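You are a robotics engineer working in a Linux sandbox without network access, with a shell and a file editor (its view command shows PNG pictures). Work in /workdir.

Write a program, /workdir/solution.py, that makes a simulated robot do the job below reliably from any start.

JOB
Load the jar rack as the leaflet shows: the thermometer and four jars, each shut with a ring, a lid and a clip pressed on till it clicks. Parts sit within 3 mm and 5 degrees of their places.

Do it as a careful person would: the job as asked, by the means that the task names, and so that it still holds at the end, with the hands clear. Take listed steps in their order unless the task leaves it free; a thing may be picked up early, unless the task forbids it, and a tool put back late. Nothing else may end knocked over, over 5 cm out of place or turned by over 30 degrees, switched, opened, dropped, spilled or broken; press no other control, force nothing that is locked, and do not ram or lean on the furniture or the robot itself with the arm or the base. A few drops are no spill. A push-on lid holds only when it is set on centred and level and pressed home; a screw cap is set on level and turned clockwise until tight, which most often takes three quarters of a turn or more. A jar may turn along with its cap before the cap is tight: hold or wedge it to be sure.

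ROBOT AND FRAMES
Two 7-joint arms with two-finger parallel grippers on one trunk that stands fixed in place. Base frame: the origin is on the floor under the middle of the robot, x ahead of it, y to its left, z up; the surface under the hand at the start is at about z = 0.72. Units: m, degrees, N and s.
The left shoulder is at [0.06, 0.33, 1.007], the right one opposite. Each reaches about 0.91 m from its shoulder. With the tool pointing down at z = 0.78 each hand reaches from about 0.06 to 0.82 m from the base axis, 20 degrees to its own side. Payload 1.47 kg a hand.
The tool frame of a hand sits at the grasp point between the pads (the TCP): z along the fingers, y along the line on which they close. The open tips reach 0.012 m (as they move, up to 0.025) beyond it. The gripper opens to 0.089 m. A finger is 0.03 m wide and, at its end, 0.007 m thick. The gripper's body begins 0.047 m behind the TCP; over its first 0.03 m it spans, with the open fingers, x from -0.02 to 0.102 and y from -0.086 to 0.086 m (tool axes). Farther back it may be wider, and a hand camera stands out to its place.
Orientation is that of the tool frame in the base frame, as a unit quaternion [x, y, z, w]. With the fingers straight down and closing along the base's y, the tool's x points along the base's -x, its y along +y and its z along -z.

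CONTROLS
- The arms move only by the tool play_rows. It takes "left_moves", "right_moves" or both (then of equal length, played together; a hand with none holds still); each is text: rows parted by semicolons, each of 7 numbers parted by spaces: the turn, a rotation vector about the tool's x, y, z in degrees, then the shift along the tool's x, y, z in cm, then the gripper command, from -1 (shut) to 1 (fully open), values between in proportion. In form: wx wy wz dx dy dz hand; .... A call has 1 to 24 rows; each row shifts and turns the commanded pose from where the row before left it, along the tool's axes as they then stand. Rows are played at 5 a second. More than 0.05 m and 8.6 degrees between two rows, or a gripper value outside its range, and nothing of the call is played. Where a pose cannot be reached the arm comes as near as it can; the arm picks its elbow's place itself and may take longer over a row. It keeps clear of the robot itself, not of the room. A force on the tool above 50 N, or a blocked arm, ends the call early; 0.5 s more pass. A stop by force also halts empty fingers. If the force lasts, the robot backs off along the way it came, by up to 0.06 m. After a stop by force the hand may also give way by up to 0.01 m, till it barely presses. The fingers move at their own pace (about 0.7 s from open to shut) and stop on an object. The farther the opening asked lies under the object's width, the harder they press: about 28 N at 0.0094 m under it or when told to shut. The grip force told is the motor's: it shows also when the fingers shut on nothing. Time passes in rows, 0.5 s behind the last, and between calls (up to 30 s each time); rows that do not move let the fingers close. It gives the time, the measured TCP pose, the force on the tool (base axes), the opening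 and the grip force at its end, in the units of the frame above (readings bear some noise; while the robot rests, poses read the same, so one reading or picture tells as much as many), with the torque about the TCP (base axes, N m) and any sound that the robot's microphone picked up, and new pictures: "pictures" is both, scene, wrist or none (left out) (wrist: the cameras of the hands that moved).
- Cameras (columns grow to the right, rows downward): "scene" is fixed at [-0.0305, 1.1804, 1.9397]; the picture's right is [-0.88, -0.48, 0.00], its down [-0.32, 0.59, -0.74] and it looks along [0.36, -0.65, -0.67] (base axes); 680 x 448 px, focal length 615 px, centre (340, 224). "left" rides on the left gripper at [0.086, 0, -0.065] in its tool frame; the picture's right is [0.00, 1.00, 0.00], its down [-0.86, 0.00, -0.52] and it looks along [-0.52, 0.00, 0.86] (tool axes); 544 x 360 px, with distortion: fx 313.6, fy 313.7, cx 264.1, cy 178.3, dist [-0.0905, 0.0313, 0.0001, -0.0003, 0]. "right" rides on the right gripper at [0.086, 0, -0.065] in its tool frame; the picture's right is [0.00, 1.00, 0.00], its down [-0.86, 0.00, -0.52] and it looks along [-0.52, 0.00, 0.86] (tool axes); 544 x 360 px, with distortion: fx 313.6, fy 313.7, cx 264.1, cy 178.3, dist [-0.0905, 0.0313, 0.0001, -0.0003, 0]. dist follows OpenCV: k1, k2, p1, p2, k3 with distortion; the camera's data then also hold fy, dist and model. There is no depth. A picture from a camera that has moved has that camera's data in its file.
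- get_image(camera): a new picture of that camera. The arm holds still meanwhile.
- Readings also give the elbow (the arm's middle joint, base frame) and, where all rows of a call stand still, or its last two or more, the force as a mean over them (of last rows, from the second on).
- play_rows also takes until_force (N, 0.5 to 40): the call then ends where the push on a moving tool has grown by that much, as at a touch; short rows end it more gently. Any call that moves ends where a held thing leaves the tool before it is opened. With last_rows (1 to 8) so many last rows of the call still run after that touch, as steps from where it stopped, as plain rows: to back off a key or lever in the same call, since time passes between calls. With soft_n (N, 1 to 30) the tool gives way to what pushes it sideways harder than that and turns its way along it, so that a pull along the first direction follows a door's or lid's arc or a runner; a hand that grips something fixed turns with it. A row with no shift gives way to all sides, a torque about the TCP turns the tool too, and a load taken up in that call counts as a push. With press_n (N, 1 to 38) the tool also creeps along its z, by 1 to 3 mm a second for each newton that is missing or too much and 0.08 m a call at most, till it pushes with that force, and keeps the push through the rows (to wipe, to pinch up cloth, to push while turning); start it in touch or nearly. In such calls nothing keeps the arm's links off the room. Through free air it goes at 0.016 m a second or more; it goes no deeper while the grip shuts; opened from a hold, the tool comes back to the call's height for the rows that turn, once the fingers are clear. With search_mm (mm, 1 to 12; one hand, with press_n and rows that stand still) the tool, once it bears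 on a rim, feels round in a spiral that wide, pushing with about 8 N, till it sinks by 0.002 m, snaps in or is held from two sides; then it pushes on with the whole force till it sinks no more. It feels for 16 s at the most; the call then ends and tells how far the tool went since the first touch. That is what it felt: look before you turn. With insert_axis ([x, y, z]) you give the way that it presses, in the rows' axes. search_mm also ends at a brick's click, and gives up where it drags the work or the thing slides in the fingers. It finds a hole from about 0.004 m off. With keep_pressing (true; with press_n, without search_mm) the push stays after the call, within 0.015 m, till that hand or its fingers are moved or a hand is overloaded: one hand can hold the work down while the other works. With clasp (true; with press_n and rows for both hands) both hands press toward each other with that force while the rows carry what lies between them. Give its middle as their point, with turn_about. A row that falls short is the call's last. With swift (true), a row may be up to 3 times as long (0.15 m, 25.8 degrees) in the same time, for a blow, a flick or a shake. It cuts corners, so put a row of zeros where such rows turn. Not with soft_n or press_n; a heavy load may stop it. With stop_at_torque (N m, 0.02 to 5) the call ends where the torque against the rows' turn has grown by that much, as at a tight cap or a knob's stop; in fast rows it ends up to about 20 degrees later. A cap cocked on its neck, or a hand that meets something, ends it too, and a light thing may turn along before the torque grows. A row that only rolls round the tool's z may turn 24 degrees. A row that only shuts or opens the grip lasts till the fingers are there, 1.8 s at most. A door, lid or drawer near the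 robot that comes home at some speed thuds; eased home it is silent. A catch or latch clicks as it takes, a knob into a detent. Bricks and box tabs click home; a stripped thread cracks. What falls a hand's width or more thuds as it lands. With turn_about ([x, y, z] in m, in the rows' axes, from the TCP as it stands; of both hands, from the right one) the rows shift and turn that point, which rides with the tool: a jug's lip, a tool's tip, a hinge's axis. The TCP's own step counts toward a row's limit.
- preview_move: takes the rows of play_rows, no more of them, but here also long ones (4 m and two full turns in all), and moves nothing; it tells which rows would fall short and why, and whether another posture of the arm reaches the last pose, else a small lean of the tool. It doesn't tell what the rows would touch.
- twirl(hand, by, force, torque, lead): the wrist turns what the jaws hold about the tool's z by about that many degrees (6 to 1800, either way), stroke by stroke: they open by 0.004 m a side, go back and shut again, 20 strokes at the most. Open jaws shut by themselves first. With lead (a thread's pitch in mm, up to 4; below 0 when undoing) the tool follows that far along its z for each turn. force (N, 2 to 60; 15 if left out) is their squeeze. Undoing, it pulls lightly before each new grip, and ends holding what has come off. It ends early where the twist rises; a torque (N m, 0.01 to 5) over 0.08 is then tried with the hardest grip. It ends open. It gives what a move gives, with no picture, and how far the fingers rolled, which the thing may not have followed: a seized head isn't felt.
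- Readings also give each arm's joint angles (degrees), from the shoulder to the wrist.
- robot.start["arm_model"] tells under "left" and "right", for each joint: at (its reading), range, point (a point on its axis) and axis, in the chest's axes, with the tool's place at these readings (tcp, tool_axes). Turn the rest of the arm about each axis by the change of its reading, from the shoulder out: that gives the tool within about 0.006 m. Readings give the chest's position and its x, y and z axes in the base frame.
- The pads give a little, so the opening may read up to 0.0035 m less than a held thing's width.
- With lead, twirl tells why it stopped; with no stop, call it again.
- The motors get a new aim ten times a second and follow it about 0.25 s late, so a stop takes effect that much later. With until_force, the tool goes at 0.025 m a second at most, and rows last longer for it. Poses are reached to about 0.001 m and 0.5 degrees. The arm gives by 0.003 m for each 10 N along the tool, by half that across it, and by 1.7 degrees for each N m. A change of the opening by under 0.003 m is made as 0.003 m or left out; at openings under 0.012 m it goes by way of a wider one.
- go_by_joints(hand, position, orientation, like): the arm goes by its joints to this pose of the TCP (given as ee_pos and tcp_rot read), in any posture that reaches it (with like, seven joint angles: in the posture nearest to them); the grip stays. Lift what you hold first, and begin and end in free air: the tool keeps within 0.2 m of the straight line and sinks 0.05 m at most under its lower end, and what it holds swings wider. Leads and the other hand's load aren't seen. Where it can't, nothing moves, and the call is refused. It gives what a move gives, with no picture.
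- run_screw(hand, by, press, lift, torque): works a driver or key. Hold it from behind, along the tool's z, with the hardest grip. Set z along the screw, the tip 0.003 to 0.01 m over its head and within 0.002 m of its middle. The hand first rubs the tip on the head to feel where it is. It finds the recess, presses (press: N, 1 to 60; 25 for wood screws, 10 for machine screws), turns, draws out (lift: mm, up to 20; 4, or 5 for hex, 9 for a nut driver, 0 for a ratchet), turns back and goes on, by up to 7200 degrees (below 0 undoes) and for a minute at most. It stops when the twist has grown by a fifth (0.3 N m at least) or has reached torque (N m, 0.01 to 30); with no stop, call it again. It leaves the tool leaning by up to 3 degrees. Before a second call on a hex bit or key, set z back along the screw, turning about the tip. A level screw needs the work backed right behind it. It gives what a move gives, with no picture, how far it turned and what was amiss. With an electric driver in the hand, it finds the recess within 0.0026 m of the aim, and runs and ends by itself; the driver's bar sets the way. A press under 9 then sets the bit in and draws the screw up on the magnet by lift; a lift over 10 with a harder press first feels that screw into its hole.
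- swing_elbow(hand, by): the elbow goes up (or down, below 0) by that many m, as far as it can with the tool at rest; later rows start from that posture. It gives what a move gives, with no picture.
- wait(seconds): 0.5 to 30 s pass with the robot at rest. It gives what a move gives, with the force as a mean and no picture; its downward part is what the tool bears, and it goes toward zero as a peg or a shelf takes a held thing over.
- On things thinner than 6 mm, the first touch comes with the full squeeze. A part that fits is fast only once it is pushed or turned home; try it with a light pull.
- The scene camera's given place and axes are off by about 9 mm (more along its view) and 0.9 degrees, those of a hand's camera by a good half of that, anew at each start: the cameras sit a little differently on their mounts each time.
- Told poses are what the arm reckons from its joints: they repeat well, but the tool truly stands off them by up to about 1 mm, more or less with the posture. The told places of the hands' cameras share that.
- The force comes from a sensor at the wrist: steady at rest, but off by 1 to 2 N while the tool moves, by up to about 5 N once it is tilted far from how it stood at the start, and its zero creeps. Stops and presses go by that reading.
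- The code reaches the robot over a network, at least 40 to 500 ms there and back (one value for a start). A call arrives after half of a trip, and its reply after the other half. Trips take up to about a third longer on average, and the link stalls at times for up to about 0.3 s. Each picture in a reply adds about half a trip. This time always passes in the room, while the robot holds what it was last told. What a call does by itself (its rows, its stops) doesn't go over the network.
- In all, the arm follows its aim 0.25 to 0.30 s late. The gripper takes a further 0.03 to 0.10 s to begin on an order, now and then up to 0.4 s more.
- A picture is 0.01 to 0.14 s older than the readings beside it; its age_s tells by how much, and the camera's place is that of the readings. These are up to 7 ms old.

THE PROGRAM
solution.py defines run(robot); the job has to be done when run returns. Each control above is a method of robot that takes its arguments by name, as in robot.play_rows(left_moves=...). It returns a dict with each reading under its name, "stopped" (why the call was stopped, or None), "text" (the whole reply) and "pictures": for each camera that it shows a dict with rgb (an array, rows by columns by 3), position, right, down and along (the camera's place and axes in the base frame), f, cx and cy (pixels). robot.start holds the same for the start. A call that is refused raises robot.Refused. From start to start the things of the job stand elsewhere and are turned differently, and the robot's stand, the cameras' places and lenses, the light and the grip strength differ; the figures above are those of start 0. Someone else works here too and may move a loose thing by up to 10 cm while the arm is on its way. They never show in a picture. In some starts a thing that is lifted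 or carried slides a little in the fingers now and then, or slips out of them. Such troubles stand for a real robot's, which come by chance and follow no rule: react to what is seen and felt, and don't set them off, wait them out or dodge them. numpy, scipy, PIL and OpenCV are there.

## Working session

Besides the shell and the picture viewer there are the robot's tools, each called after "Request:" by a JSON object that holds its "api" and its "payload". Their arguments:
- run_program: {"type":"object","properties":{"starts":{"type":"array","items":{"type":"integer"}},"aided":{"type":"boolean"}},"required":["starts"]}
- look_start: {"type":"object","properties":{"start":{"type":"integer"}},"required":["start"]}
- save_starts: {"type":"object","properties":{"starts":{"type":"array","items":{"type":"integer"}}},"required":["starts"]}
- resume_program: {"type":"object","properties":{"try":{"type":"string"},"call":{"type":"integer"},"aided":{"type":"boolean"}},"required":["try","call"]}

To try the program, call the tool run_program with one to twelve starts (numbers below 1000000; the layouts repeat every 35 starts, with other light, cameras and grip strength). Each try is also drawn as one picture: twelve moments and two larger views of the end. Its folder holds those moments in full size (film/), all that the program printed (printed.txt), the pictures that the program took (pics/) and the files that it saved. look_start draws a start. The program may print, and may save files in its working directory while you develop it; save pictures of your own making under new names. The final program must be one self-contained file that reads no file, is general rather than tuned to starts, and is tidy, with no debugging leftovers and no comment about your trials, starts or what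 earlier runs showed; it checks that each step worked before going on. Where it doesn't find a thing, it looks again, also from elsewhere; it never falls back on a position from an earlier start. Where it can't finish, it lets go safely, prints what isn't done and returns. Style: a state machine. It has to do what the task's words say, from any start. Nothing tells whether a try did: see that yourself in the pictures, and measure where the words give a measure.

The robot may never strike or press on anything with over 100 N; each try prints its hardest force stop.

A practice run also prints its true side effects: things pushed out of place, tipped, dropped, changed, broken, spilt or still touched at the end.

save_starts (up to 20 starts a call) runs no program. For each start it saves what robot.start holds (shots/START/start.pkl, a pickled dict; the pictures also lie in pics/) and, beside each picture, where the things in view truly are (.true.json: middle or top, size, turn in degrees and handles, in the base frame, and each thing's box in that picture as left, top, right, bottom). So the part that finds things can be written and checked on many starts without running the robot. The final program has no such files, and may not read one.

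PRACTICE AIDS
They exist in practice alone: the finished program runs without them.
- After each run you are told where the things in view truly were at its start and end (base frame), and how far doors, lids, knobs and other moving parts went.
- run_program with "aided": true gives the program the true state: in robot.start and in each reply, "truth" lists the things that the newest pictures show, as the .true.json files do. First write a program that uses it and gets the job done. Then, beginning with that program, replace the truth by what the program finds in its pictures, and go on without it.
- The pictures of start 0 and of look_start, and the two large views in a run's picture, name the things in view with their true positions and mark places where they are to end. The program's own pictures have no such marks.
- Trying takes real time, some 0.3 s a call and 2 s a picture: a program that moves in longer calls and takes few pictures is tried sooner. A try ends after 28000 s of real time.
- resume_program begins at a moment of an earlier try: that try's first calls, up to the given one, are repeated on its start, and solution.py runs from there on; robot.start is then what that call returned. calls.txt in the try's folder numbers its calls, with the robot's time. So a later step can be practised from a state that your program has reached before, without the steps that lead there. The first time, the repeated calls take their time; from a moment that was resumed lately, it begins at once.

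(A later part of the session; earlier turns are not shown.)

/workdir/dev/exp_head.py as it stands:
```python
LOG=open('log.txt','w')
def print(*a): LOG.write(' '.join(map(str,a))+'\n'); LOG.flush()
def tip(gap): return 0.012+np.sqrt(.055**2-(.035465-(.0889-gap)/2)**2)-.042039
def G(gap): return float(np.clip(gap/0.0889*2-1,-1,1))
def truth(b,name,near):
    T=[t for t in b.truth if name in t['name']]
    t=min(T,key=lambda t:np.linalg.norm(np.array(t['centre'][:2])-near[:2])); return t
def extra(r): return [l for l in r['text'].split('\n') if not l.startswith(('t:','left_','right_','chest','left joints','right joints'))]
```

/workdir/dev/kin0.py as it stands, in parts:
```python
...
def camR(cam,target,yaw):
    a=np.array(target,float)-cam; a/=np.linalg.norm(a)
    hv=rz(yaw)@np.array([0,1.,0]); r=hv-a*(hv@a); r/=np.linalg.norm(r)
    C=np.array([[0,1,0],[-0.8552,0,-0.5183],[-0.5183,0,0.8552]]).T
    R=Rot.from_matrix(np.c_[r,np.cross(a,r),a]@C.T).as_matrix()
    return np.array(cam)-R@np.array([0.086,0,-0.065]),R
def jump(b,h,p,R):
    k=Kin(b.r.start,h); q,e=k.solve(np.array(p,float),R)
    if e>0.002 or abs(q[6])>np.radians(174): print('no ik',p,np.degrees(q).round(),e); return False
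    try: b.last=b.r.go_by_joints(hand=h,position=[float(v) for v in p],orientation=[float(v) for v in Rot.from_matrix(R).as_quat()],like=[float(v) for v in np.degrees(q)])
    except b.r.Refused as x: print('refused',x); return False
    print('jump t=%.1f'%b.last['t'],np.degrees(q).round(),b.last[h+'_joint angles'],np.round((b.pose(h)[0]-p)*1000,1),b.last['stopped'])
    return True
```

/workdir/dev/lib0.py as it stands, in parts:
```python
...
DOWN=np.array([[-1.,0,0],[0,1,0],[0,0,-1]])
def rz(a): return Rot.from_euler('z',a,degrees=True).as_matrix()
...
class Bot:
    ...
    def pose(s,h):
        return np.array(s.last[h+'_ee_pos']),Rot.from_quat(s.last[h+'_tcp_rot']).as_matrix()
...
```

View /workdir/out/a.png

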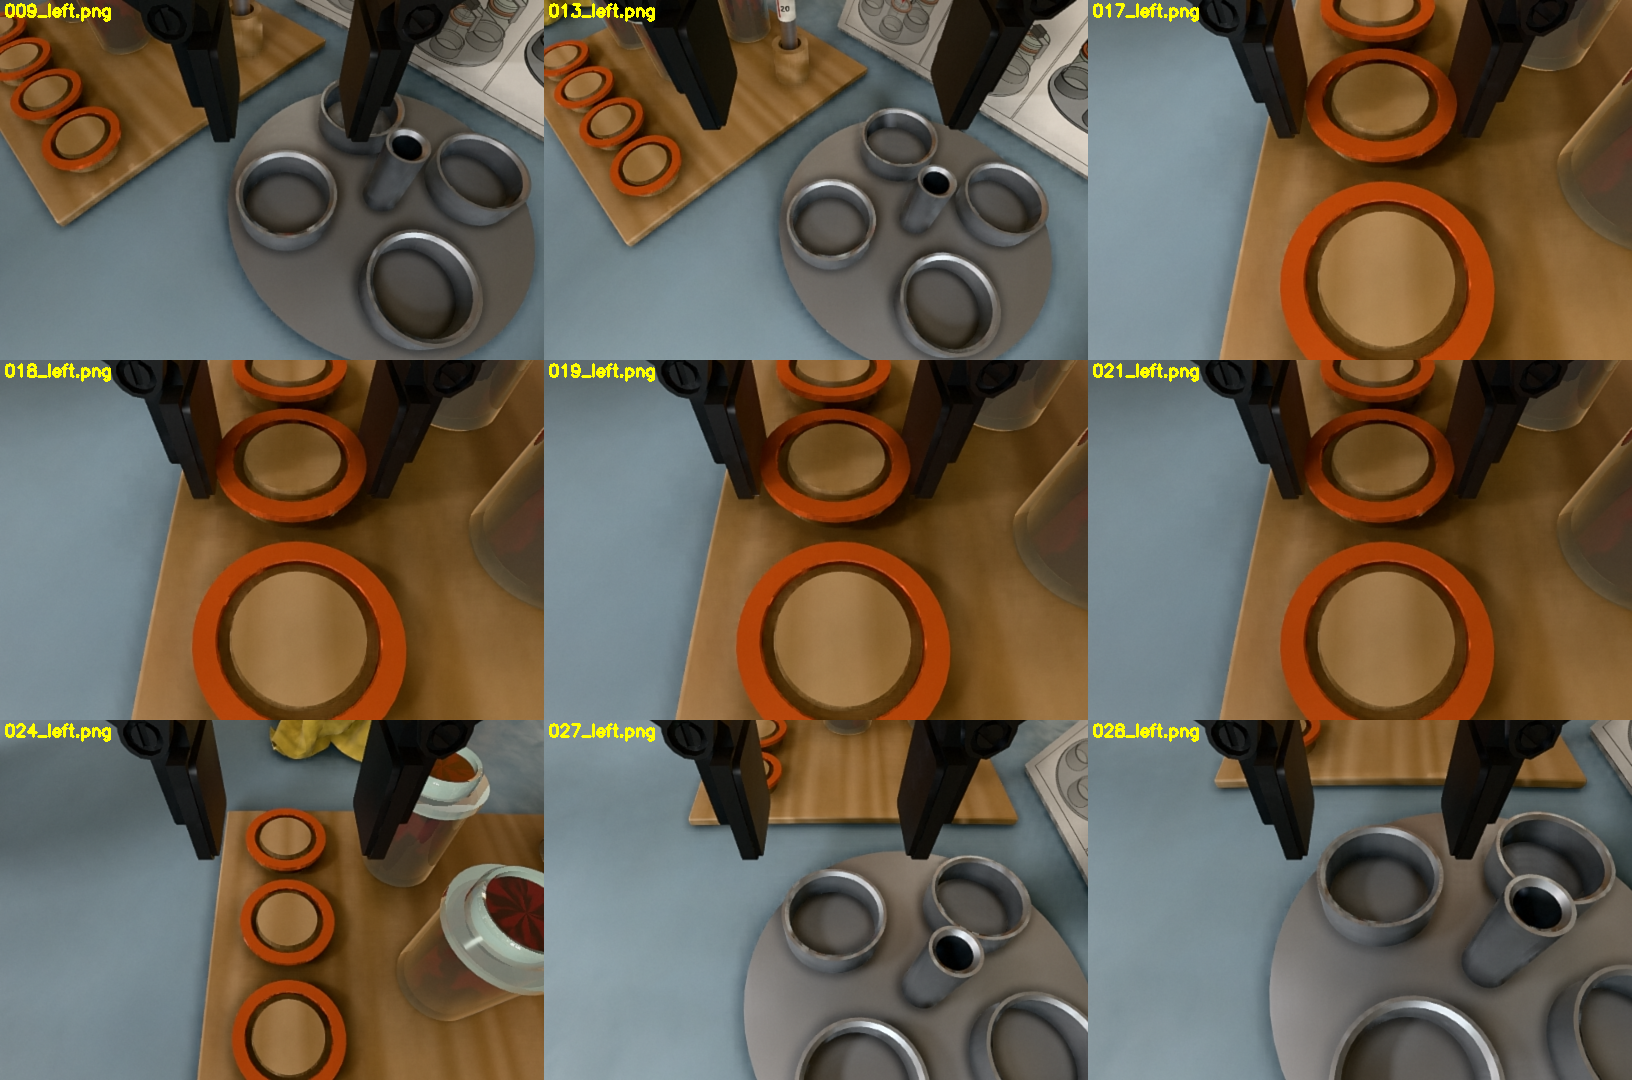

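View /workdir/runs/006_start4/film.png

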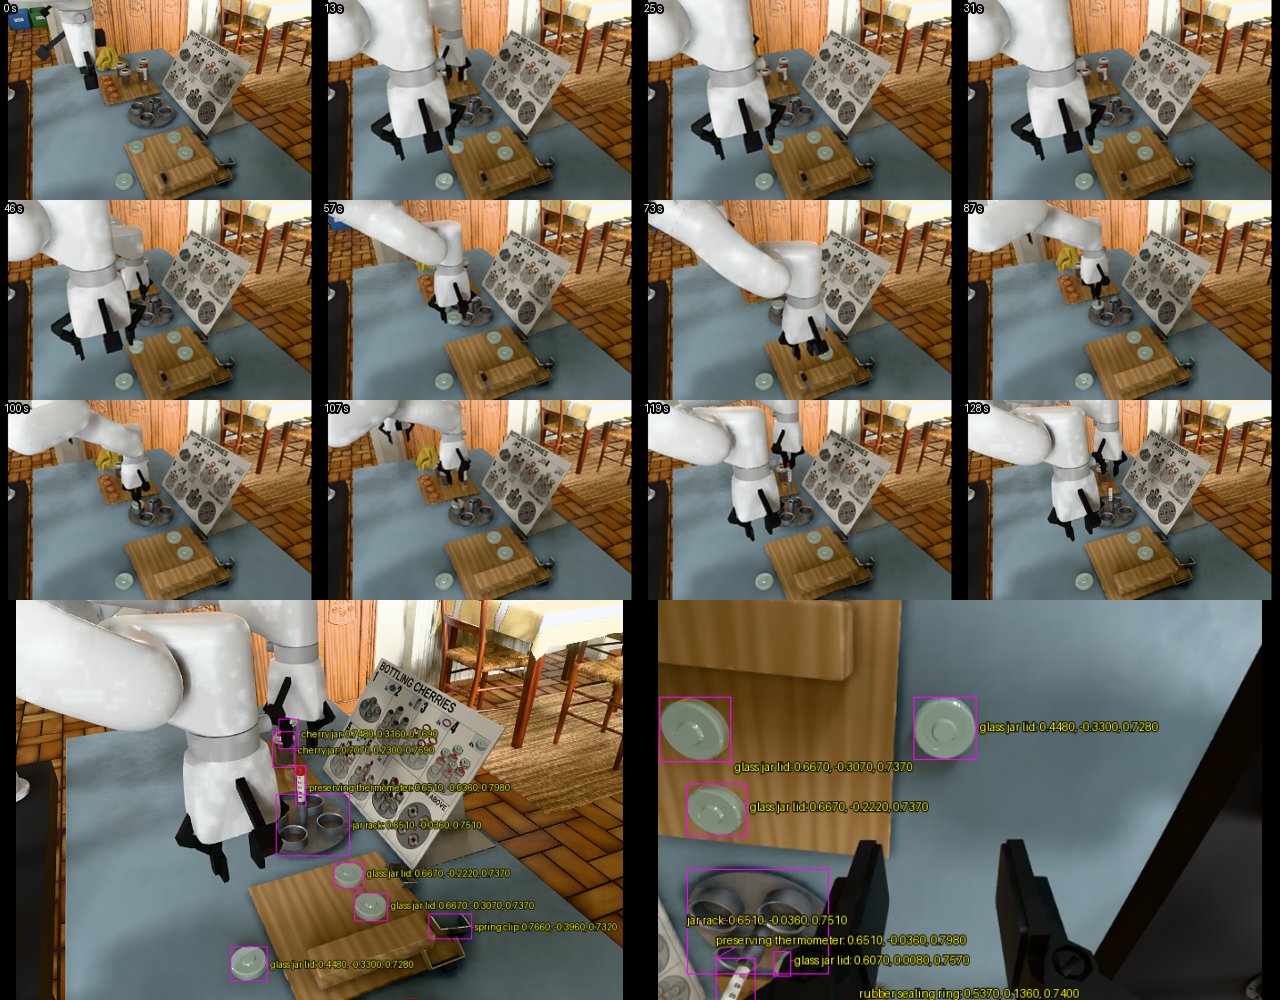

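```bash
cd /workdir; cat >> dev/exp_head.py <<'E'
class X(Bot):
    watch=None
    def mv(s,h,p=None,R=None,g=None,tag='',**k):
        p0,R0=s.pose(h)
        p=p0 if p is None else np.array(p,float); R=R0 if R is None else R
        if g is not None: s.g[h]=g
        rows=s.rows(h,p,R,s.g[h],k.pop('step',0.04),8)+['0 0 0 0 0 0 %.4f'%s.g[h]]*k.pop('tail',0)
        pic=k.pop('pictures','none')
        while rows:
            c,rows=rows[:24],rows[24:]
            s.last=r=s.r.play_rows(**{h+'_moves':';'.join(c)},pictures=pic if not rows else 'none',**k)
            if r['stopped']: break
        s.note(h,tag); return r
    def note(s,h,tag):
        r=s.last; s.truth=r.get('truth') or s.truth; w=''
        if s.watch:
            T=[t for t in s.truth if s.watch[0] in t['name']]
            if T:
                t=min(T,key=lambda t:np.linalg.norm(np.array(t['centre'])-s.watch[1]) if not s.held else np.linalg.norm(np.array(t['centre'])-s.pose(h)[0])); s.watch=(s.watch[0],np.array(t['centre'])); w=(t['centre'],t['yaw'],t['tilt'])
        print(tag.ljust(7),'%.0f'%r['t'],r[h+'_ee_pos'],'F',r[h+'_ft_force'],r[h+'_finger_gap'],r[h+'_grip_force'],w,[e[:110] for e in extra(r) if 'as was asked' not in e] or '','TOUCH' if 'as was asked' in r['text'] else '')
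    held=False
E
cat dev/lib0.py dev/kin0.py dev/exp_head.py > solution.py; cat >> solution.py <<'E'
def run(robot):
    b=X(robot); T=b.truth=robot.start['truth']; mv=b.mv
    rk=[t for t in T if 'rack' in t['name']][0]; rc=np.array(rk['centre']); ry_=(rk['yaw']+45)%90-45
    cup=rc+rz(ry_)@[-0.043,0.043,0]; x,y=cup[:2]
    def pick(n,key=lambda t:t['centre'][0]):
        t=min([t for t in T if n in t['name'] and t['tilt']<3],key=key); b.watch=(n,np.array(t['centre'])); b.held=False; print('---',t); return t['centre'][0],t['centre'][1],t
    jump(b,'right',[0.35,-0.5,1.0],rz(90)@DOWN)
    R=rz(45)@DOWN; h='left'
    u,v,t=pick('cherry')
    jump(b,h,[u,v,0.9],R); mv(h,[u,v,0.85],g=G(0.075),pictures='wrist'); mv(h,[u,v,0.807],step=0.015); mv(h,g=G(0.04),tail=3,tag='shut'); b.held=True
    mv(h,[u,v,0.82],step=0.004,tail=2); mv(h,[u,v,0.9],tail=3); mv(h,[x,y,0.9]); mv(h,[x,y,0.84],pictures='wrist')
    mv(h,[x,y,0.79],until_force=4,step=0.003,tag='down'); mv(h,g=G(0.075),tail=2); b.held=False; mv(h,[x,y,0.87],pictures='wrist')
    R=rz(90)@DOWN
    u,v,t=pick('rubber',lambda t:t['centre'][1])
    mv(h,[u,v,0.9],R,g=G(0.066)); mv(h,[u,v,0.78]); mv(h,[u,v,0.732+tip(0.054)],step=0.01); mv(h,g=G(0.046),tail=2,tag='shut'); b.held=True
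    mv(h,[u,v,0.757],step=0.001,tail=2);mv(h,[u,v,0.765],step=0.002,tail=2)
    mv(h,[u,v,0.88],pictures='wrist'); mv(h,[x,y,0.88]); mv(h,[x,y,0.83],pictures='wrist')
    mv(h,[x,y,0.80],until_force=2,step=0.002,pictures='wrist',tag='down')
    mv(h,g=G(0.066),tail=2); b.held=False; mv(h,[x,y,0.87],pictures='wrist')
    mv(h,[0.4,0.4,0.95])
    h='right'; R=rz(90)@DOWN
    u,v,t=pick('lid'); z=t['foot_top_z'][0]
    jump(b,h,[u,v,0.9],R); mv(h,[u,v,0.78],g=G(0.07)); mv(h,[u,v,z+0.002+tip(0.054)],step=0.01); mv(h,g=G(0.044),tail=3,tag='shut'); b.held=True
    mv(h,[u,v,0.88]); mv(h,[x,y,0.88]); mv(h,[x,y,0.84],pictures='wrist')
    mv(h,[x,y,0.80],until_force=4,step=0.002,tag='down'); mv(h,g=G(0.07),tail=2); b.held=False; mv(h,[x,y,0.87],pictures='wrist')
    u,v,t=pick('clip'); R=rz((t['yaw']+180)%180)@DOWN
    mv(h,[u,v,0.88],R,g=G(0.03)); mv(h,[u,v,0.81]); mv(h,[u,v,0.7645+tip(0.012)],step=0.01); mv(h,g=-1,tail=3,pictures='wrist',tag='shut'); b.held=True
    mv(h,[u,v,0.9]); mv(h,[x,y,0.9],rz(90+ry_)@DOWN); mv(h,[x,y,0.875],pictures='wrist')
    mv(h,[x,y,0.82],until_force=3,step=0.002,pictures='wrist',tag='touch')
    for f in(10,20,35):
        r=mv(h,b.pose(h)[0]-[0,0,0.02],until_force=f,step=0.001,pictures='wrist',tag='press')
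        if 'click' in r['text']: break
    mv(h,b.pose(h)[0]+[0,0,0.008],until_force=5,step=0.001,tag='pull')
    mv(h,g=G(0.04),tail=2); b.held=False; mv(h,[x,y,0.89],pictures='wrist')
E
```

```text
(no output)
```

Request:
{"api": "run_program", "payload": {"starts": [4,12,20,21], "aided": true}}

```text
start 4: the program ran to its end; ended at 95 s after 49 calls; force stops 0; side effects: none; picture: runs/007_start4/film.png
truly, at the start (base frame, m): jar rack middle [0.651, -0.036, 0.751], turned -83.0 degrees; cherry jar middle [0.622, 0.315, 0.769], turned -90.0 degrees; rubber sealing ring middle [0.537, 0.325, 0.74], turned -90.0 degrees; glass jar lid middle [0.527, -0.214, 0.737], turned -138.0 degrees; cherry jar middle [0.622, 0.23, 0.769], turned -90.0 degrees; rubber sealing ring middle [0.537, 0.262, 0.74], turned -90.0 degrees; glass jar lid middle [0.448, -0.33, 0.728], turned -6.0 degrees; cherry jar middle [0.748, 0.316, 0.769], turned -100.0 degrees; rubber sealing ring middle [0.537, 0.199, 0.74], turned -90.0 degrees; glass jar lid middle [0.667, -0.222, 0.737], turned -90.0 degrees; cherry jar middle [0.707, 0.23, 0.769], turned -90.0 degrees; rubber sealing ring middle [0.537, 0.136, 0.74], turned -90.0 degrees; glass jar lid middle [0.667, -0.307, 0.737], turned -90.0 degrees; preserving thermometer middle [0.692, 0.14, 0.798], turned -90.0 degrees; spring clip middle [0.55, -0.395, 0.753], turned -90.0 degrees; spring clip middle [0.766, -0.396, 0.732], turned -5.0 degrees
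truly, at the end (base frame, m): jar rack middle [0.651, -0.036, 0.751], turned -83.0 degrees; cherry jar middle [0.604, 0.002, 0.769], turned -90.0 degrees; rubber sealing ring middle [0.537, 0.325, 0.74], turned -90.0 degrees; glass jar lid middle [0.527, -0.214, 0.737], turned -138.0 degrees; cherry jar middle [0.622, 0.23, 0.769], turned -90.0 degrees; rubber sealing ring middle [0.537, 0.262, 0.74], turned -90.0 degrees; glass jar lid middle [0.604, 0.002, 0.809], turned -6.0 degrees; rubber sealing ring middle [0.537, 0.199, 0.74], turned -90.0 degrees; glass jar lid middle [0.667, -0.222, 0.737], turned -90.0 degrees; cherry jar middle [0.707, 0.23, 0.769], turned -90.0 degrees; rubber sealing ring middle [0.534, 0.136, 0.74], turned -90.0 degrees; glass jar lid middle [0.667, -0.307, 0.737], turned -90.0 degrees; preserving thermometer middle [0.692, 0.14, 0.798], turned -90.0 degrees; spring clip middle [0.604, 0.002, 0.81], turned -83.0 degrees; spring clip middle [0.766, -0.396, 0.732], turned -5.0 degrees; spring clip middle [0.759, -0.261, 0.733], turned 90.0 degrees

start 12: the program ran to its end; ended at 97 s after 49 calls; force stops 0; side effects: none; picture: runs/007_start12/film.png
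truly, at the start (base frame, m): jar rack middle [0.617, 0.003, 0.751], turned -83.0 degrees; cherry jar middle [0.624, 0.345, 0.769], turned 32.0 degrees; rubber sealing ring middle [0.537, 0.375, 0.74], turned -90.0 degrees; glass jar lid middle [0.577, -0.172, 0.737], turned -90.0 degrees; cherry jar middle [0.628, 0.231, 0.769], turned 94.0 degrees; rubber sealing ring middle [0.537, 0.312, 0.74], turned -90.0 degrees; glass jar lid middle [0.539, -0.278, 0.737], turned 87.0 degrees; cherry jar middle [0.728, 0.366, 0.769], turned -148.0 degrees; rubber sealing ring middle [0.537, 0.249, 0.74], turned -90.0 degrees; glass jar lid middle [0.683, -0.169, 0.737], turned 133.0 degrees; cherry jar middle [0.815, 0.255, 0.746], turned -99.0 degrees; rubber sealing ring middle [0.537, 0.186, 0.74], turned -90.0 degrees; glass jar lid middle [0.633, -0.26, 0.737], turned 170.0 degrees; preserving thermometer middle [0.692, 0.19, 0.798], turned -90.0 degrees; spring clip middle [0.485, -0.319, 0.733], turned -95.0 degrees; spring clip middle [0.598, -0.345, 0.753], turned -90.0 degrees
truly, at the end (base frame, m): jar rack middle [0.617, 0.003, 0.751], turned -83.0 degrees; cherry jar middle [0.57, 0.041, 0.769], turned 35.0 degrees; rubber sealing ring middle [0.537, 0.375, 0.74], turned -90.0 degrees; cherry jar middle [0.628, 0.231, 0.769], turned 94.0 degrees; rubber sealing ring middle [0.537, 0.312, 0.74], turned -90.0 degrees; cherry jar middle [0.728, 0.366, 0.769], turned -148.0 degrees; rubber sealing ring middle [0.537, 0.249, 0.74], turned -90.0 degrees; glass jar lid middle [0.683, -0.169, 0.737], turned 133.0 degrees; cherry jar middle [0.815, 0.255, 0.746], turned -99.0 degrees; rubber sealing ring middle [0.54, 0.186, 0.74], turned -90.0 degrees; preserving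 thermometer middle [0.692, 0.19, 0.798], turned -90.0 degrees; spring clip middle [0.57, 0.041, 0.81], turned -83.0 degrees; jar board middle [0.622, 0.28, 0.742], turned -90.0 degrees; bottling leaflet middle [0.89, 0.012, 0.853], turned -92.0 degrees; yellow t-shirt middle [0.611, 0.555, 0.755], its own corners (two of the hem, then the upper outer ends) [[0.524, 0.534, 0.729], [0.605, 0.52, 0.722], [0.689, 0.484, 0.721], [0.57, 0.639, 0.727]], the middle of its top edge [0.696, 0.59, 0.731], 21% lying open; lid board middle [0.622, -0.26, 0.74], turned -90.0 degrees

start 20: the program ran to its end; ended at 103 s after 49 calls; force stops 0; side effects: none; picture: runs/007_start20/film.png
truly, at the start (base frame, m): jar rack middle [0.546, 0.051, 0.751], turned 172.0 degrees; cherry jar middle [0.622, 0.415, 0.769], turned -90.0 degrees; rubber sealing ring middle [0.537, 0.425, 0.74], turned -90.0 degrees; glass jar lid middle [0.577, -0.122, 0.737], turned -90.0 degrees; cherry jar middle [0.611, 0.278, 0.769], turned 158.0 degrees; rubber sealing ring middle [0.537, 0.362, 0.74], turned -90.0 degrees; glass jar lid middle [0.479, -0.258, 0.734], turned 154.0 degrees; cherry jar middle [0.714, 0.443, 0.769], turned 143.0 degrees; rubber sealing ring middle [0.537, 0.299, 0.74], turned -90.0 degrees; glass jar lid middle [0.667, -0.122, 0.737], turned -90.0 degrees; cherry jar middle [0.701, 0.298, 0.769], turned 165.0 degrees; rubber sealing ring middle [0.537, 0.236, 0.74], turned -90.0 degrees; glass jar lid middle [0.482, -0.346, 0.733], turned 155.0 degrees; preserving thermometer middle [0.692, 0.24, 0.798], turned -90.0 degrees; spring clip middle [0.55, -0.295, 0.753], turned -90.0 degrees; spring clip middle [0.653, -0.238, 0.735], turned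 -86.0 degrees
truly, at the end (base frame, m): jar rack middle [0.546, 0.051, 0.751], turned 172.0 degrees; cherry jar middle [0.622, 0.415, 0.769], turned -90.0 degrees; rubber sealing ring middle [0.537, 0.425, 0.74], turned -90.0 degrees; glass jar lid middle [0.509, 0.1, 0.809], turned -89.0 degrees; cherry jar middle [0.509, 0.099, 0.769], turned 157.0 degrees; rubber sealing ring middle [0.537, 0.362, 0.74], turned -90.0 degrees; cherry jar middle [0.714, 0.443, 0.769], turned 143.0 degrees; rubber sealing ring middle [0.537, 0.299, 0.74], turned -90.0 degrees; glass jar lid middle [0.667, -0.122, 0.737], turned -90.0 degrees; cherry jar middle [0.701, 0.298, 0.769], turned 165.0 degrees; rubber sealing ring middle [0.536, 0.236, 0.74], turned -90.0 degrees; preserving thermometer middle [0.692, 0.24, 0.798], turned -90.0 degrees; spring clip middle [0.509, 0.099, 0.81], turned -98.0 degrees; spring clip middle [0.653, -0.238, 0.735], turned -86.0 degrees; spring clip middle [0.738, -0.237, 0.735], turned 43.0 degrees; spring clip middle [0.718, -0.329, 0.735], turned 48.0 degrees

start 21: the program ran to its end; ended at 101 s after 49 calls; force stops 0; side effects: none; picture: runs/007_start21/film.png
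truly, at the start (base frame, m): jar rack middle [0.622, 0.048, 0.751], turned -96.0 degrees; cherry jar middle [0.636, 0.382, 0.769], turned 3.0 degrees; rubber sealing ring middle [0.535, 0.419, 0.74], turned -90.0 degrees; glass jar lid middle [0.577, -0.122, 0.737], turned -90.0 degrees; cherry jar middle [0.633, 0.249, 0.769], turned 84.0 degrees; rubber sealing ring middle [0.535, 0.356, 0.74], turned -90.0 degrees; glass jar lid middle [0.476, -0.26, 0.734], turned 133.0 degrees; cherry jar middle [0.72, 0.411, 0.769], turned -74.0 degrees; rubber sealing ring middle [0.535, 0.293, 0.74], turned -90.0 degrees; glass jar lid middle [0.667, -0.122, 0.737], turned -90.0 degrees; cherry jar middle [0.705, 0.325, 0.769], turned -90.0 degrees; rubber sealing ring middle [0.536, 0.23, 0.74], turned -90.0 degrees; glass jar lid middle [0.667, -0.207, 0.737], turned -90.0 degrees; preserving thermometer middle [0.691, 0.235, 0.798], turned -90.0 degrees; spring clip middle [0.55, -0.295, 0.753], turned -90.0 degrees; spring clip middle [0.723, -0.212, 0.735], turned -118.0 degrees
truly, at the end (base frame, m): jar rack middle [0.622, 0.048, 0.751], turned -96.0 degrees; cherry jar middle [0.636, 0.382, 0.769], turned 3.0 degrees; rubber sealing ring middle [0.535, 0.419, 0.74], turned -90.0 degrees; glass jar lid middle [0.585, 0.096, 0.809], turned -90.0 degrees; cherry jar middle [0.585, 0.096, 0.769], turned 83.0 degrees; rubber sealing ring middle [0.535, 0.356, 0.74], turned -90.0 degrees; cherry jar middle [0.72, 0.412, 0.769], turned -74.0 degrees; rubber sealing ring middle [0.536, 0.293, 0.74], turned -90.0 degrees; glass jar lid middle [0.667, -0.122, 0.737], turned -90.0 degrees; cherry jar middle [0.705, 0.325, 0.769], turned -90.0 degrees; rubber sealing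 ring middle [0.541, 0.229, 0.741], turned -90.0 degrees; glass jar lid middle [0.667, -0.207, 0.737], turned -90.0 degrees; preserving thermometer middle [0.691, 0.235, 0.798], turned -90.0 degrees; spring clip middle [0.585, 0.096, 0.81], turned -96.0 degrees; spring clip middle [0.723, -0.212, 0.735], turned -118.0 degrees; spring clip middle [0.787, -0.321, 0.741], turned 76.0 degrees
```

```bash
cd /workdir; for d in $(ls -d runs/* | tail -4 | head -2); do echo $d; grep -v jump $d/log.txt | cut -c1-240; done
```

```text
runs/007_start12
--- {'name': 'cherry jar', 'centre': [0.624, 0.345, 0.769], 'size': [0.054, 0.054, 0.08], 'yaw': 32.0, 'tilt': 0, 'foot_top_z': [0.729, 0.809]}
        8 [0.6234, 0.3444, 0.8498] F [0.1, 0.1, 0.3] 0.0749 0.1 ([0.624, 0.345, 0.769], 32.0, 0)  
        9 [0.6248, 0.3443, 0.8075] F [0.2, 0.0, 0.0] 0.0749 0.1 ([0.624, 0.345, 0.769], 32.0, 0)  
shut    11 [0.6243, 0.3446, 0.8072] F [0.0, 0.3, -0.2] 0.0536 28.0 ([0.624, 0.345, 0.769], 32.0, 0)  
        13 [0.6244, 0.3448, 0.8204] F [-0.1, 0.0, -2.4] 0.0536 27.7 ([0.624, 0.345, 0.782], 32.0, 0)  
        14 [0.6239, 0.3459, 0.8996] F [0.0, -0.1, -2.2] 0.0536 27.7 ([0.624, 0.346, 0.861], 32.0, 0)  
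        17 [0.5687, 0.0395, 0.9013] F [-0.2, 0.1, -2.3] 0.0536 27.8 ([0.568, 0.04, 0.863], 32.0, 0)  
        18 [0.5688, 0.0414, 0.8406] F [0.0, 0.1, -1.8] 0.0536 27.8 ([0.569, 0.042, 0.802], 32.0, 0)  
down    21 [0.5691, 0.0409, 0.8099] F [-0.2, -0.1, -1.9] 0.0533 27.4 ([0.569, 0.041, 0.769], 34.0, 0)  TOUCH
        22 [0.5687, 0.0417, 0.8098] F [0.0, -0.1, -0.1] 0.0743 0.1 ([0.569, 0.041, 0.769], 34.0, 0)  
        24 [0.5692, 0.0399, 0.8712] F [0.2, -0.1, 0.0] 0.0749 0.0 ([0.569, 0.041, 0.769], 34.0, 0)  
--- {'name': 'rubber sealing ring', 'centre': [0.537, 0.186, 0.74], 'size': [0.054, 0.054, 0.003], 'yaw': -90.0, 'tilt': 0, 'foot_top_z': [0.739, 0.742]}
        26 [0.5358, 0.1855, 0.8983] F [0.0, 0.0, -0.1] 0.0655 0.0 ([0.537, 0.186, 0.74], -90.0, 0)  
        27 [0.5375, 0.1868, 0.781] F [0.2, 0.1, -0.1] 0.0655 0.1 ([0.537, 0.186, 0.74], -90.0, 0)  
        28 [0.5368, 0.1852, 0.7535] F [0.1, 0.1, 0.0] 0.0655 0.1 ([0.537, 0.186, 0.74], -90.0, 0)  
shut    30 [0.5366, 0.1853, 0.7536] F [0.0, 0.0, 0.0] 0.0536 20.1 ([0.536, 0.186, 0.741], -90.0, 2)  
        32 [0.5371, 0.1867, 0.7571] F [0.1, -0.2, -0.1] 0.0533 18.6 ([0.536, 0.187, 0.743], -90.0, 2)  
        34 [0.5372, 0.1853, 0.7653] F [0.1, 0.0, -0.1] 0.0455 0.1 ([0.541, 0.186, 0.741], -90.0, 5) ['stopped in row 6 (left hand): the held thing left the tool; the commanded pose is now the measured one'] 
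        35 [0.5363, 0.186, 0.8794] F [0.0, 0.0, -0.2] 0.0455 0.0 ([0.54, 0.186, 0.74], -90.0, 0)  
        36 [0.5693, 0.0403, 0.8804] F [0.0, -0.2, 0.0] 0.0455 0.1 ([0.54, 0.186, 0.74], -90.0, 0)  
        37 [0.569, 0.0403, 0.8289] F [0.3, -0.3, 0.1] 0.0455 0.0 ([0.54, 0.186, 0.74], -90.0, 0)  
down    39 [0.5698, 0.0399, 0.8227] F [0.3, -0.3, 0.5] 0.0455 0.0 ([0.54, 0.186, 0.74], -90.0, 0)  TOUCH
        41 [0.5698, 0.0399, 0.8227] F [0.2, -0.2, -0.1] 0.0655 0.0 ([0.54, 0.186, 0.74], -90.0, 0)  
        42 [0.5682, 0.0409, 0.8705] F [0.2, -0.2, -0.1] 0.0655 0.1 ([0.54, 0.186, 0.74], -90.0, 0)  
        45 [0.3998, 0.3994, 0.9499] F [0.2, -0.2, 0.1] 0.0655 0.1 ([0.54, 0.186, 0.74], -90.0, 0)  
--- {'name': 'glass jar lid', 'centre': [0.539, -0.278, 0.737], 'size': [0.054, 0.054, 0.016], 'yaw': 87.0, 'tilt': 0, 'foot_top_z': [0.729, 0.745]}
        48 [0.5395, -0.2793, 0.7801] F [-0.1, 0.1, -0.2] 0.07 0.0 ([0.539, -0.278, 0.737], 87.0, 0)  
        50 [0.5393, -0.2778, 0.7581] F [-2.5, -0.3, 9.8] 0.0716 4.5 ([0.539, -0.278, 0.737], 87.0, 0)  
shut    52 [0.5421, -0.2778, 0.7657] F [-4.7, -2.5, 22.1] 0.0428 6.2 ([0.542, -0.278, 0.737], 87.0, 0)  
        53 [0.5359, -0.2781, 0.8393] F [-0.3, -0.4, -0.7] 0.0445 0.0 ([0.538, -0.278, 0.737], 87.0, 0) ['stopped in row 3 (right hand): the held thing left the tool; the commanded pose is now the measured one'] 
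        55 [0.5699, 0.0401, 0.8789] F [-0.3, -0.9, -0.2] 0.0445 0.0 ([0.577, -0.172, 0.737], -90.0, 0)  
        57 [0.5696, 0.0416, 0.8405] F [-0.1, 0.2, -0.1] 0.0445 0.1 ([0.577, -0.172, 0.737], -90.0, 0)  
down    60 [0.5696, 0.0408, 0.8226] F [-0.2, 0.2, 0.6] 0.0445 0.0 ([0.577, -0.172, 0.737], -90.0, 0)  TOUCH
        63 [0.5689, 0.0404, 0.8226] F [-0.2, 0.1, 0.0] 0.0697 0.0 ([0.577, -0.172, 0.737], -90.0, 0)  
        64 [0.5685, 0.0401, 0.8689] F [-0.5, 0.4, -0.2] 0.0697 0.1 ([0.577, -0.172, 0.737], -90.0, 0)  
--- {'name': 'spring clip', 'centre': [0.598, -0.345, 0.753], 'size': [0.061, 0.012, 0.042], 'yaw': -90.0, 'tilt': 0, 'foot_top_z': [0.732, 0.774]}
        67 [0.5978, -0.344, 0.8803] F [0.2, 0.5, 0.0] 0.0295 0.1 ([0.49, -0.325, 0.735], -91.0, 116)  
        68 [0.5988, -0.3456, 0.8111] F [0.2, -0.4, 0.7] 0.0295 0.2 ([0.49, -0.325, 0.735], -91.0, 116)  
        69 [0.5973, -0.3451, 0.7885] F [0.1, 0.1, 0.1] 0.0295 0.0 ([0.49, -0.325, 0.735], -91.0, 116)  
shut    71 [0.5972, -0.3451, 0.7886] F [-0.1, 0.2, -0.1] 0.0121 28.2 ([0.49, -0.325, 0.735], -91.0, 116)  
        72 [0.5967, -0.3455, 0.9001] F [0.1, 0.4, -0.4] 0.0121 27.1 ([0.597, -0.346, 0.864], -90.0, 0)  
        75 [0.572, 0.0411, 0.9014] F [0.7, -0.5, 0.0] 0.0121 28.2 ([0.572, 0.041, 0.866], -83.0, 0)  
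        76 [0.5685, 0.0404, 0.874] F [-0.3, -0.2, -0.8] 0.0121 27.6 ([0.569, 0.04, 0.838], -83.0, 0)  
touch   80 [0.5687, 0.0406, 0.8475] F [-0.2, 0.1, 0.4] 0.0121 28.0 ([0.569, 0.041, 0.812], -83.0, 0)  TOUCH
press   82 [0.5695, 0.0414, 0.8476] F [-0.6, 0.1, 1.2] 0.0121 28.2 ([0.57, 0.041, 0.812], -83.0, 0)  TOUCH
press   86 [0.5691, 0.0409, 0.8462] F [-0.5, -0.1, 0.9] 0.0121 27.9 ([0.569, 0.041, 0.81], -83.0, 0) ['heard: snap'] TOUCH
press   91 [0.5712, 0.0426, 0.8464] F [-8.4, -6.4, 28.9] 0.0124 27.6 ([0.571, 0.042, 0.811], -83.0, 2)  
pull    94 [0.571, 0.0425, 0.8463] F [-4.1, -2.4, 17.7] 0.0124 28.0 ([0.571, 0.042, 0.811], -83.0, 2)  
        96 [0.5715, 0.0427, 0.8462] F [-0.5, 0.4, 0.1] 0.04 0.1 ([0.57, 0.041, 0.81], -83.0, 0)  
        97 [0.5671, 0.0383, 0.8768] F [-0.1, 0.2, -0.9] 0.04 0.1 ([0.57, 0.041, 0.81], -83.0, 0)  
runs/007_start20
--- {'name': 'cherry jar', 'centre': [0.611, 0.278, 0.769], 'size': [0.054, 0.054, 0.08], 'yaw': 158.0, 'tilt': 0, 'foot_top_z': [0.729, 0.809]}
        8 [0.6106, 0.2778, 0.8501] F [-0.2, -0.2, 0.4] 0.0748 0.2 ([0.611, 0.278, 0.769], 158.0, 0)  
        9 [0.6113, 0.2777, 0.8068] F [0.0, 0.0, 0.3] 0.0748 0.1 ([0.611, 0.278, 0.769], 158.0, 0)  
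shut    11 [0.6111, 0.2778, 0.8068] F [0.2, 0.4, 0.5] 0.0536 27.8 ([0.611, 0.278, 0.769], 158.0, 0)  
        13 [0.6113, 0.2781, 0.8201] F [-0.2, -0.1, -2.1] 0.0536 27.8 ([0.611, 0.278, 0.782], 158.0, 0)  
        15 [0.6113, 0.2785, 0.9005] F [0.0, -0.1, -2.2] 0.0536 28.0 ([0.611, 0.279, 0.863], 158.0, 0)  
        17 [0.509, 0.0993, 0.9003] F [0.2, 0.0, -2.0] 0.0536 28.0 ([0.509, 0.099, 0.863], 158.0, 0)  
        18 [0.5097, 0.099, 0.8403] F [0.0, -0.2, -2.0] 0.0536 28.0 ([0.51, 0.099, 0.802], 158.0, 0)  
down    21 [0.5097, 0.0994, 0.8068] F [-0.1, -0.1, -1.9] 0.0536 28.3 ([0.51, 0.1, 0.769], 158.0, 0)  TOUCH
        23 [0.5098, 0.0993, 0.8068] F [0.0, -0.2, 0.3] 0.0748 0.0 ([0.51, 0.1, 0.769], 158.0, 0)  
        24 [0.5087, 0.1003, 0.8699] F [-0.2, -0.2, -0.3] 0.0748 0.0 ([0.51, 0.1, 0.769], 158.0, 0)  
--- {'name': 'rubber sealing ring', 'centre': [0.537, 0.236, 0.74], 'size': [0.054, 0.054, 0.003], 'yaw': -90.0, 'tilt': 0, 'foot_top_z': [0.739, 0.742]}
        26 [0.5379, 0.2355, 0.9001] F [0.1, -0.2, -0.1] 0.0656 0.0 ([0.537, 0.236, 0.74], -90.0, 0)  
        28 [0.537, 0.2365, 0.7795] F [0.0, -0.1, 0.1] 0.0656 0.1 ([0.537, 0.236, 0.74], -90.0, 0)  
        29 [0.5373, 0.2363, 0.7546] F [0.0, -0.3, 0.2] 0.0656 0.1 ([0.537, 0.236, 0.74], -90.0, 0)  
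shut    31 [0.5373, 0.2363, 0.7547] F [0.1, -0.2, 0.2] 0.0536 17.2 ([0.537, 0.236, 0.741], -90.0, 1)  
        33 [0.5372, 0.2361, 0.7567] F [0.0, -0.2, 0.1] 0.0532 19.2 ([0.537, 0.236, 0.742], -90.0, 1)  
        35 [0.5366, 0.2361, 0.7656] F [-0.2, 0.0, 0.9] 0.0464 0.1 ([0.536, 0.236, 0.741], -90.0, 0) ['stopped in row 7 (left hand): the held thing left the tool; the commanded pose is now the measured one'] 
        36 [0.5372, 0.2359, 0.8797] F [-0.2, 0.2, -0.4] 0.0464 0.2 ([0.536, 0.236, 0.74], -90.0, 0)  
        38 [0.51, 0.1001, 0.8802] F [0.0, 0.0, 0.1] 0.0464 0.0 ([0.536, 0.236, 0.74], -90.0, 0)  
        39 [0.5093, 0.0994, 0.8305] F [0.0, 0.0, 0.1] 0.0464 0.1 ([0.536, 0.236, 0.74], -90.0, 0)  
down    41 [0.5094, 0.0988, 0.8228] F [-0.4, -0.2, 0.6] 0.0464 0.1 ([0.536, 0.236, 0.74], -90.0, 0)  TOUCH
        43 [0.5095, 0.0988, 0.8228] F [-0.2, -0.2, 0.0] 0.0664 0.1 ([0.536, 0.236, 0.74], -90.0, 0)  
        44 [0.5088, 0.1001, 0.8698] F [-0.1, 0.0, -0.2] 0.0664 0.0 ([0.536, 0.236, 0.74], -90.0, 0)  
        47 [0.4006, 0.3991, 0.9499] F [0.0, -0.1, -0.1] 0.0664 0.1 ([0.536, 0.236, 0.74], -90.0, 0)  
--- {'name': 'glass jar lid', 'centre': [0.577, -0.122, 0.737], 'size': [0.054, 0.054, 0.016], 'yaw': -90.0, 'tilt': 0, 'foot_top_z': [0.729, 0.745]}
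        52 [0.5773, -0.1208, 0.7795] F [0.0, -0.2, -0.1] 0.07 0.1 ([0.577, -0.122, 0.737], -90.0, 0)  
        54 [0.5769, -0.1215, 0.7523] F [0.0, 0.0, 0.0] 0.07 0.0 ([0.577, -0.122, 0.737], -90.0, 0)  
shut    55 [0.5768, -0.1215, 0.7534] F [-0.3, -0.2, 0.2] 0.054 25.3 ([0.577, -0.122, 0.737], -90.0, 0)  
        57 [0.5766, -0.1226, 0.8794] F [0.0, -0.7, -0.8] 0.054 25.7 ([0.577, -0.123, 0.863], -90.0, 0)  
        59 [0.5098, 0.1002, 0.8796] F [0.0, -0.4, -0.4] 0.054 25.3 ([0.51, 0.1, 0.863], -90.0, 0)  
        60 [0.5092, 0.0991, 0.8398] F [-0.1, 0.0, -0.8] 0.054 25.2 ([0.509, 0.099, 0.823], -90.0, 0)  
down    63 [0.5094, 0.0997, 0.8256] F [-0.1, 0.0, 0.3] 0.054 25.4 ([0.509, 0.099, 0.809], -90.0, 0)  TOUCH
        65 [0.5095, 0.0991, 0.8254] F [-0.1, -0.2, -0.1] 0.07 0.1 ([0.509, 0.098, 0.809], -90.0, 0)  
        67 [0.5095, 0.0995, 0.8691] F [0.0, 0.0, 0.0] 0.07 0.0 ([0.509, 0.098, 0.809], -90.0, 0)  
--- {'name': 'spring clip', 'centre': [0.55, -0.295, 0.753], 'size': [0.061, 0.012, 0.042], 'yaw': -90.0, 'tilt': 0, 'foot_top_z': [0.732, 0.774]}
        69 [0.5492, -0.2951, 0.8804] F [-0.3, 0.5, 0.0] 0.03 0.0 ([0.55, -0.295, 0.753], -90.0, 0)  
        71 [0.5508, -0.2949, 0.8107] F [-0.2, -0.4, 0.0] 0.03 0.1 ([0.55, -0.295, 0.753], -90.0, 0)  
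        73 [0.5493, -0.2954, 0.7892] F [-0.5, -0.3, -0.1] 0.03 0.1 ([0.55, -0.295, 0.753], -90.0, 0)  
shut    75 [0.5498, -0.2954, 0.7887] F [-0.2, -0.2, -0.1] 0.012 28.1 ([0.55, -0.295, 0.753], -90.0, 0)  
        76 [0.5494, -0.2955, 0.8995] F [-0.2, -0.3, -0.7] 0.012 27.6 ([0.549, -0.295, 0.864], -90.0, 0)  
        80 [0.5101, 0.0992, 0.9005] F [-0.2, -0.4, -0.2] 0.012 28.0 ([0.51, 0.1, 0.865], -98.0, 1)  
        82 [0.5084, 0.1003, 0.8754] F [-0.1, -0.3, -0.4] 0.012 28.0 ([0.509, 0.101, 0.84], -98.0, 1)  
touch   86 [0.5091, 0.1005, 0.8473] F [-0.2, -0.4, 0.5] 0.012 27.7 ([0.509, 0.101, 0.812], -98.0, 0)  TOUCH
press   88 [0.5093, 0.1006, 0.8472] F [-1.1, -1.3, 1.2] 0.012 27.9 ([0.509, 0.101, 0.812], -98.0, 0)  TOUCH
press   92 [0.5099, 0.1009, 0.8461] F [-0.5, -0.8, 0.9] 0.012 27.9 ([0.51, 0.101, 0.811], -98.0, 1) ['heard: snap'] TOUCH
press   97 [0.512, 0.1026, 0.846] F [-6.5, -7.5, 28.5] 0.0124 27.9 ([0.511, 0.103, 0.811], -98.0, 3)  
pull    100 [0.5112, 0.1023, 0.8456] F [-2.9, -3.1, 17.0] 0.012 28.0 ([0.511, 0.102, 0.811], -98.0, 2)  
        102 [0.5116, 0.1024, 0.8455] F [-0.2, -0.2, -0.1] 0.04 0.1 ([0.509, 0.099, 0.81], -98.0, 0)  
        103 [0.5072, 0.0979, 0.8766] F [-0.1, -0.4, -0.5] 0.04 0.0 ([0.509, 0.099, 0.81], -98.0, 0)  
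```

```bash
cd /workdir
cat >> dev/exp_head.py <<'E'
class Y(X):
    def __init__(s,r): X.__init__(s,r); s.cmd={}
    def pose(s,h): return s.cmd.get(h) or Bot.pose(s,h)
    def mv(s,h,p=None,R=None,*a,**k):
        p0,R0=s.pose(h); p=p0 if p is None else np.array(p,float); R=R0 if R is None else R
        r=X.mv(s,h,p,R,*a,**k); s.cmd[h]=None if r['stopped'] else (p,R); return r
    def jump(s,h,p,R):
        ok=jump(s,h,p,R)
        if ok: s.cmd[h]=None
        return ok
E
cat dev/lib0.py dev/kin0.py dev/exp_head.py > solution.py; cat >> solution.py <<'E'
def run(robot):
    b=Y(robot); T=b.truth=robot.start['truth']; mv=b.mv
    rings=sorted([t for t in T if 'rubber' in t['name']],key=lambda t:t['centre'][1])
    u,v,_=rings[0]['centre']
    b.jump('right',*camR(np.array([u-0.03,v-0.19,0.80]),[u,v,0.745],80))
    h='left'; R=rz(-90)@DOWN
    b.jump(h,[u,v,0.9],R)
    for t,(gp,tz) in zip(rings,[(0.052,0.732),(0.0532,0.732),(0.050,0.7372),(0.0,0.7305)]):
        u,v,_=t['centre']; b.watch=('rubber',np.array(t['centre'])); print('---',gp,tz); z=tz+tip(0.054)
        mv(h,[u,v,0.80],R,g=G(0.066)); mv(h,[u,v,z],step=0.01,tail=1); mv(h,g=G(gp),tail=2,tag='shut')
        for dz in(0.002,0.004,0.007,0.012,0.012):
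            r=mv(h,[u,v,z+dz],step=0.003,tail=1)
            if gp==0.052: robot.get_image(camera='right')
            if r['stopped']: break
        else:
            mv(h,tail=20); mv(h,[u,v,z],step=0.003)
        mv(h,g=G(0.066),tail=2); mv(h,[u,v,0.80])
E
```

```text
(no output)
```

Request:
{"api": "run_program", "payload": {"starts": [12], "aided": true}}

```text
start 12: the program ran to its end; ended at 72 s after 43 calls; force stops 0; side effects: none; picture: runs/008_start12/film.png
truly, at the start (base frame, m): jar rack middle [0.617, 0.003, 0.751], turned -83.0 degrees; cherry jar middle [0.624, 0.345, 0.769], turned 32.0 degrees; rubber sealing ring middle [0.537, 0.375, 0.74], turned -90.0 degrees; glass jar lid middle [0.577, -0.172, 0.737], turned -90.0 degrees; cherry jar middle [0.628, 0.231, 0.769], turned 94.0 degrees; rubber sealing ring middle [0.537, 0.312, 0.74], turned -90.0 degrees; glass jar lid middle [0.539, -0.278, 0.737], turned 87.0 degrees; cherry jar middle [0.728, 0.366, 0.769], turned -148.0 degrees; rubber sealing ring middle [0.537, 0.249, 0.74], turned -90.0 degrees; glass jar lid middle [0.683, -0.169, 0.737], turned 133.0 degrees; cherry jar middle [0.815, 0.255, 0.746], turned -99.0 degrees; rubber sealing ring middle [0.537, 0.186, 0.74], turned -90.0 degrees; glass jar lid middle [0.633, -0.26, 0.737], turned 170.0 degrees; preserving thermometer middle [0.692, 0.19, 0.798], turned -90.0 degrees; spring clip middle [0.485, -0.319, 0.733], turned -95.0 degrees; spring clip middle [0.598, -0.345, 0.753], turned -90.0 degrees
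truly, at the end (base frame, m): jar rack middle [0.617, 0.003, 0.751], turned -83.0 degrees; cherry jar middle [0.624, 0.345, 0.769], turned 32.0 degrees; rubber sealing ring middle [0.537, 0.375, 0.74], turned -90.0 degrees; glass jar lid middle [0.577, -0.172, 0.737], turned -90.0 degrees; cherry jar middle [0.63, 0.231, 0.769], turned 92.0 degrees; rubber sealing ring middle [0.537, 0.312, 0.74], turned -90.0 degrees; cherry jar middle [0.728, 0.366, 0.769], turned -148.0 degrees; rubber sealing ring middle [0.536, 0.249, 0.74], turned -90.0 degrees; glass jar lid middle [0.683, -0.169, 0.737], turned 133.0 degrees; cherry jar middle [0.815, 0.255, 0.746], turned -99.0 degrees; rubber sealing ring middle [0.536, 0.186, 0.74], turned -90.0 degrees; glass jar lid middle [0.633, -0.26, 0.737], turned 170.0 degrees; preserving thermometer middle [0.692, 0.19, 0.798], turned -90.0 degrees; spring clip middle [0.744, -0.337, 0.735], turned -106.0 degrees; jar board middle [0.622, 0.28, 0.742], turned -90.0 degrees; yellow t-shirt middle [0.611, 0.555, 0.755], its own corners (two of the hem, then the upper outer ends) [[0.524, 0.534, 0.729], [0.605, 0.52, 0.722], [0.689, 0.484, 0.721], [0.57, 0.639, 0.727]], the middle of its top edge [0.696, 0.59, 0.731], 21% lying open
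```

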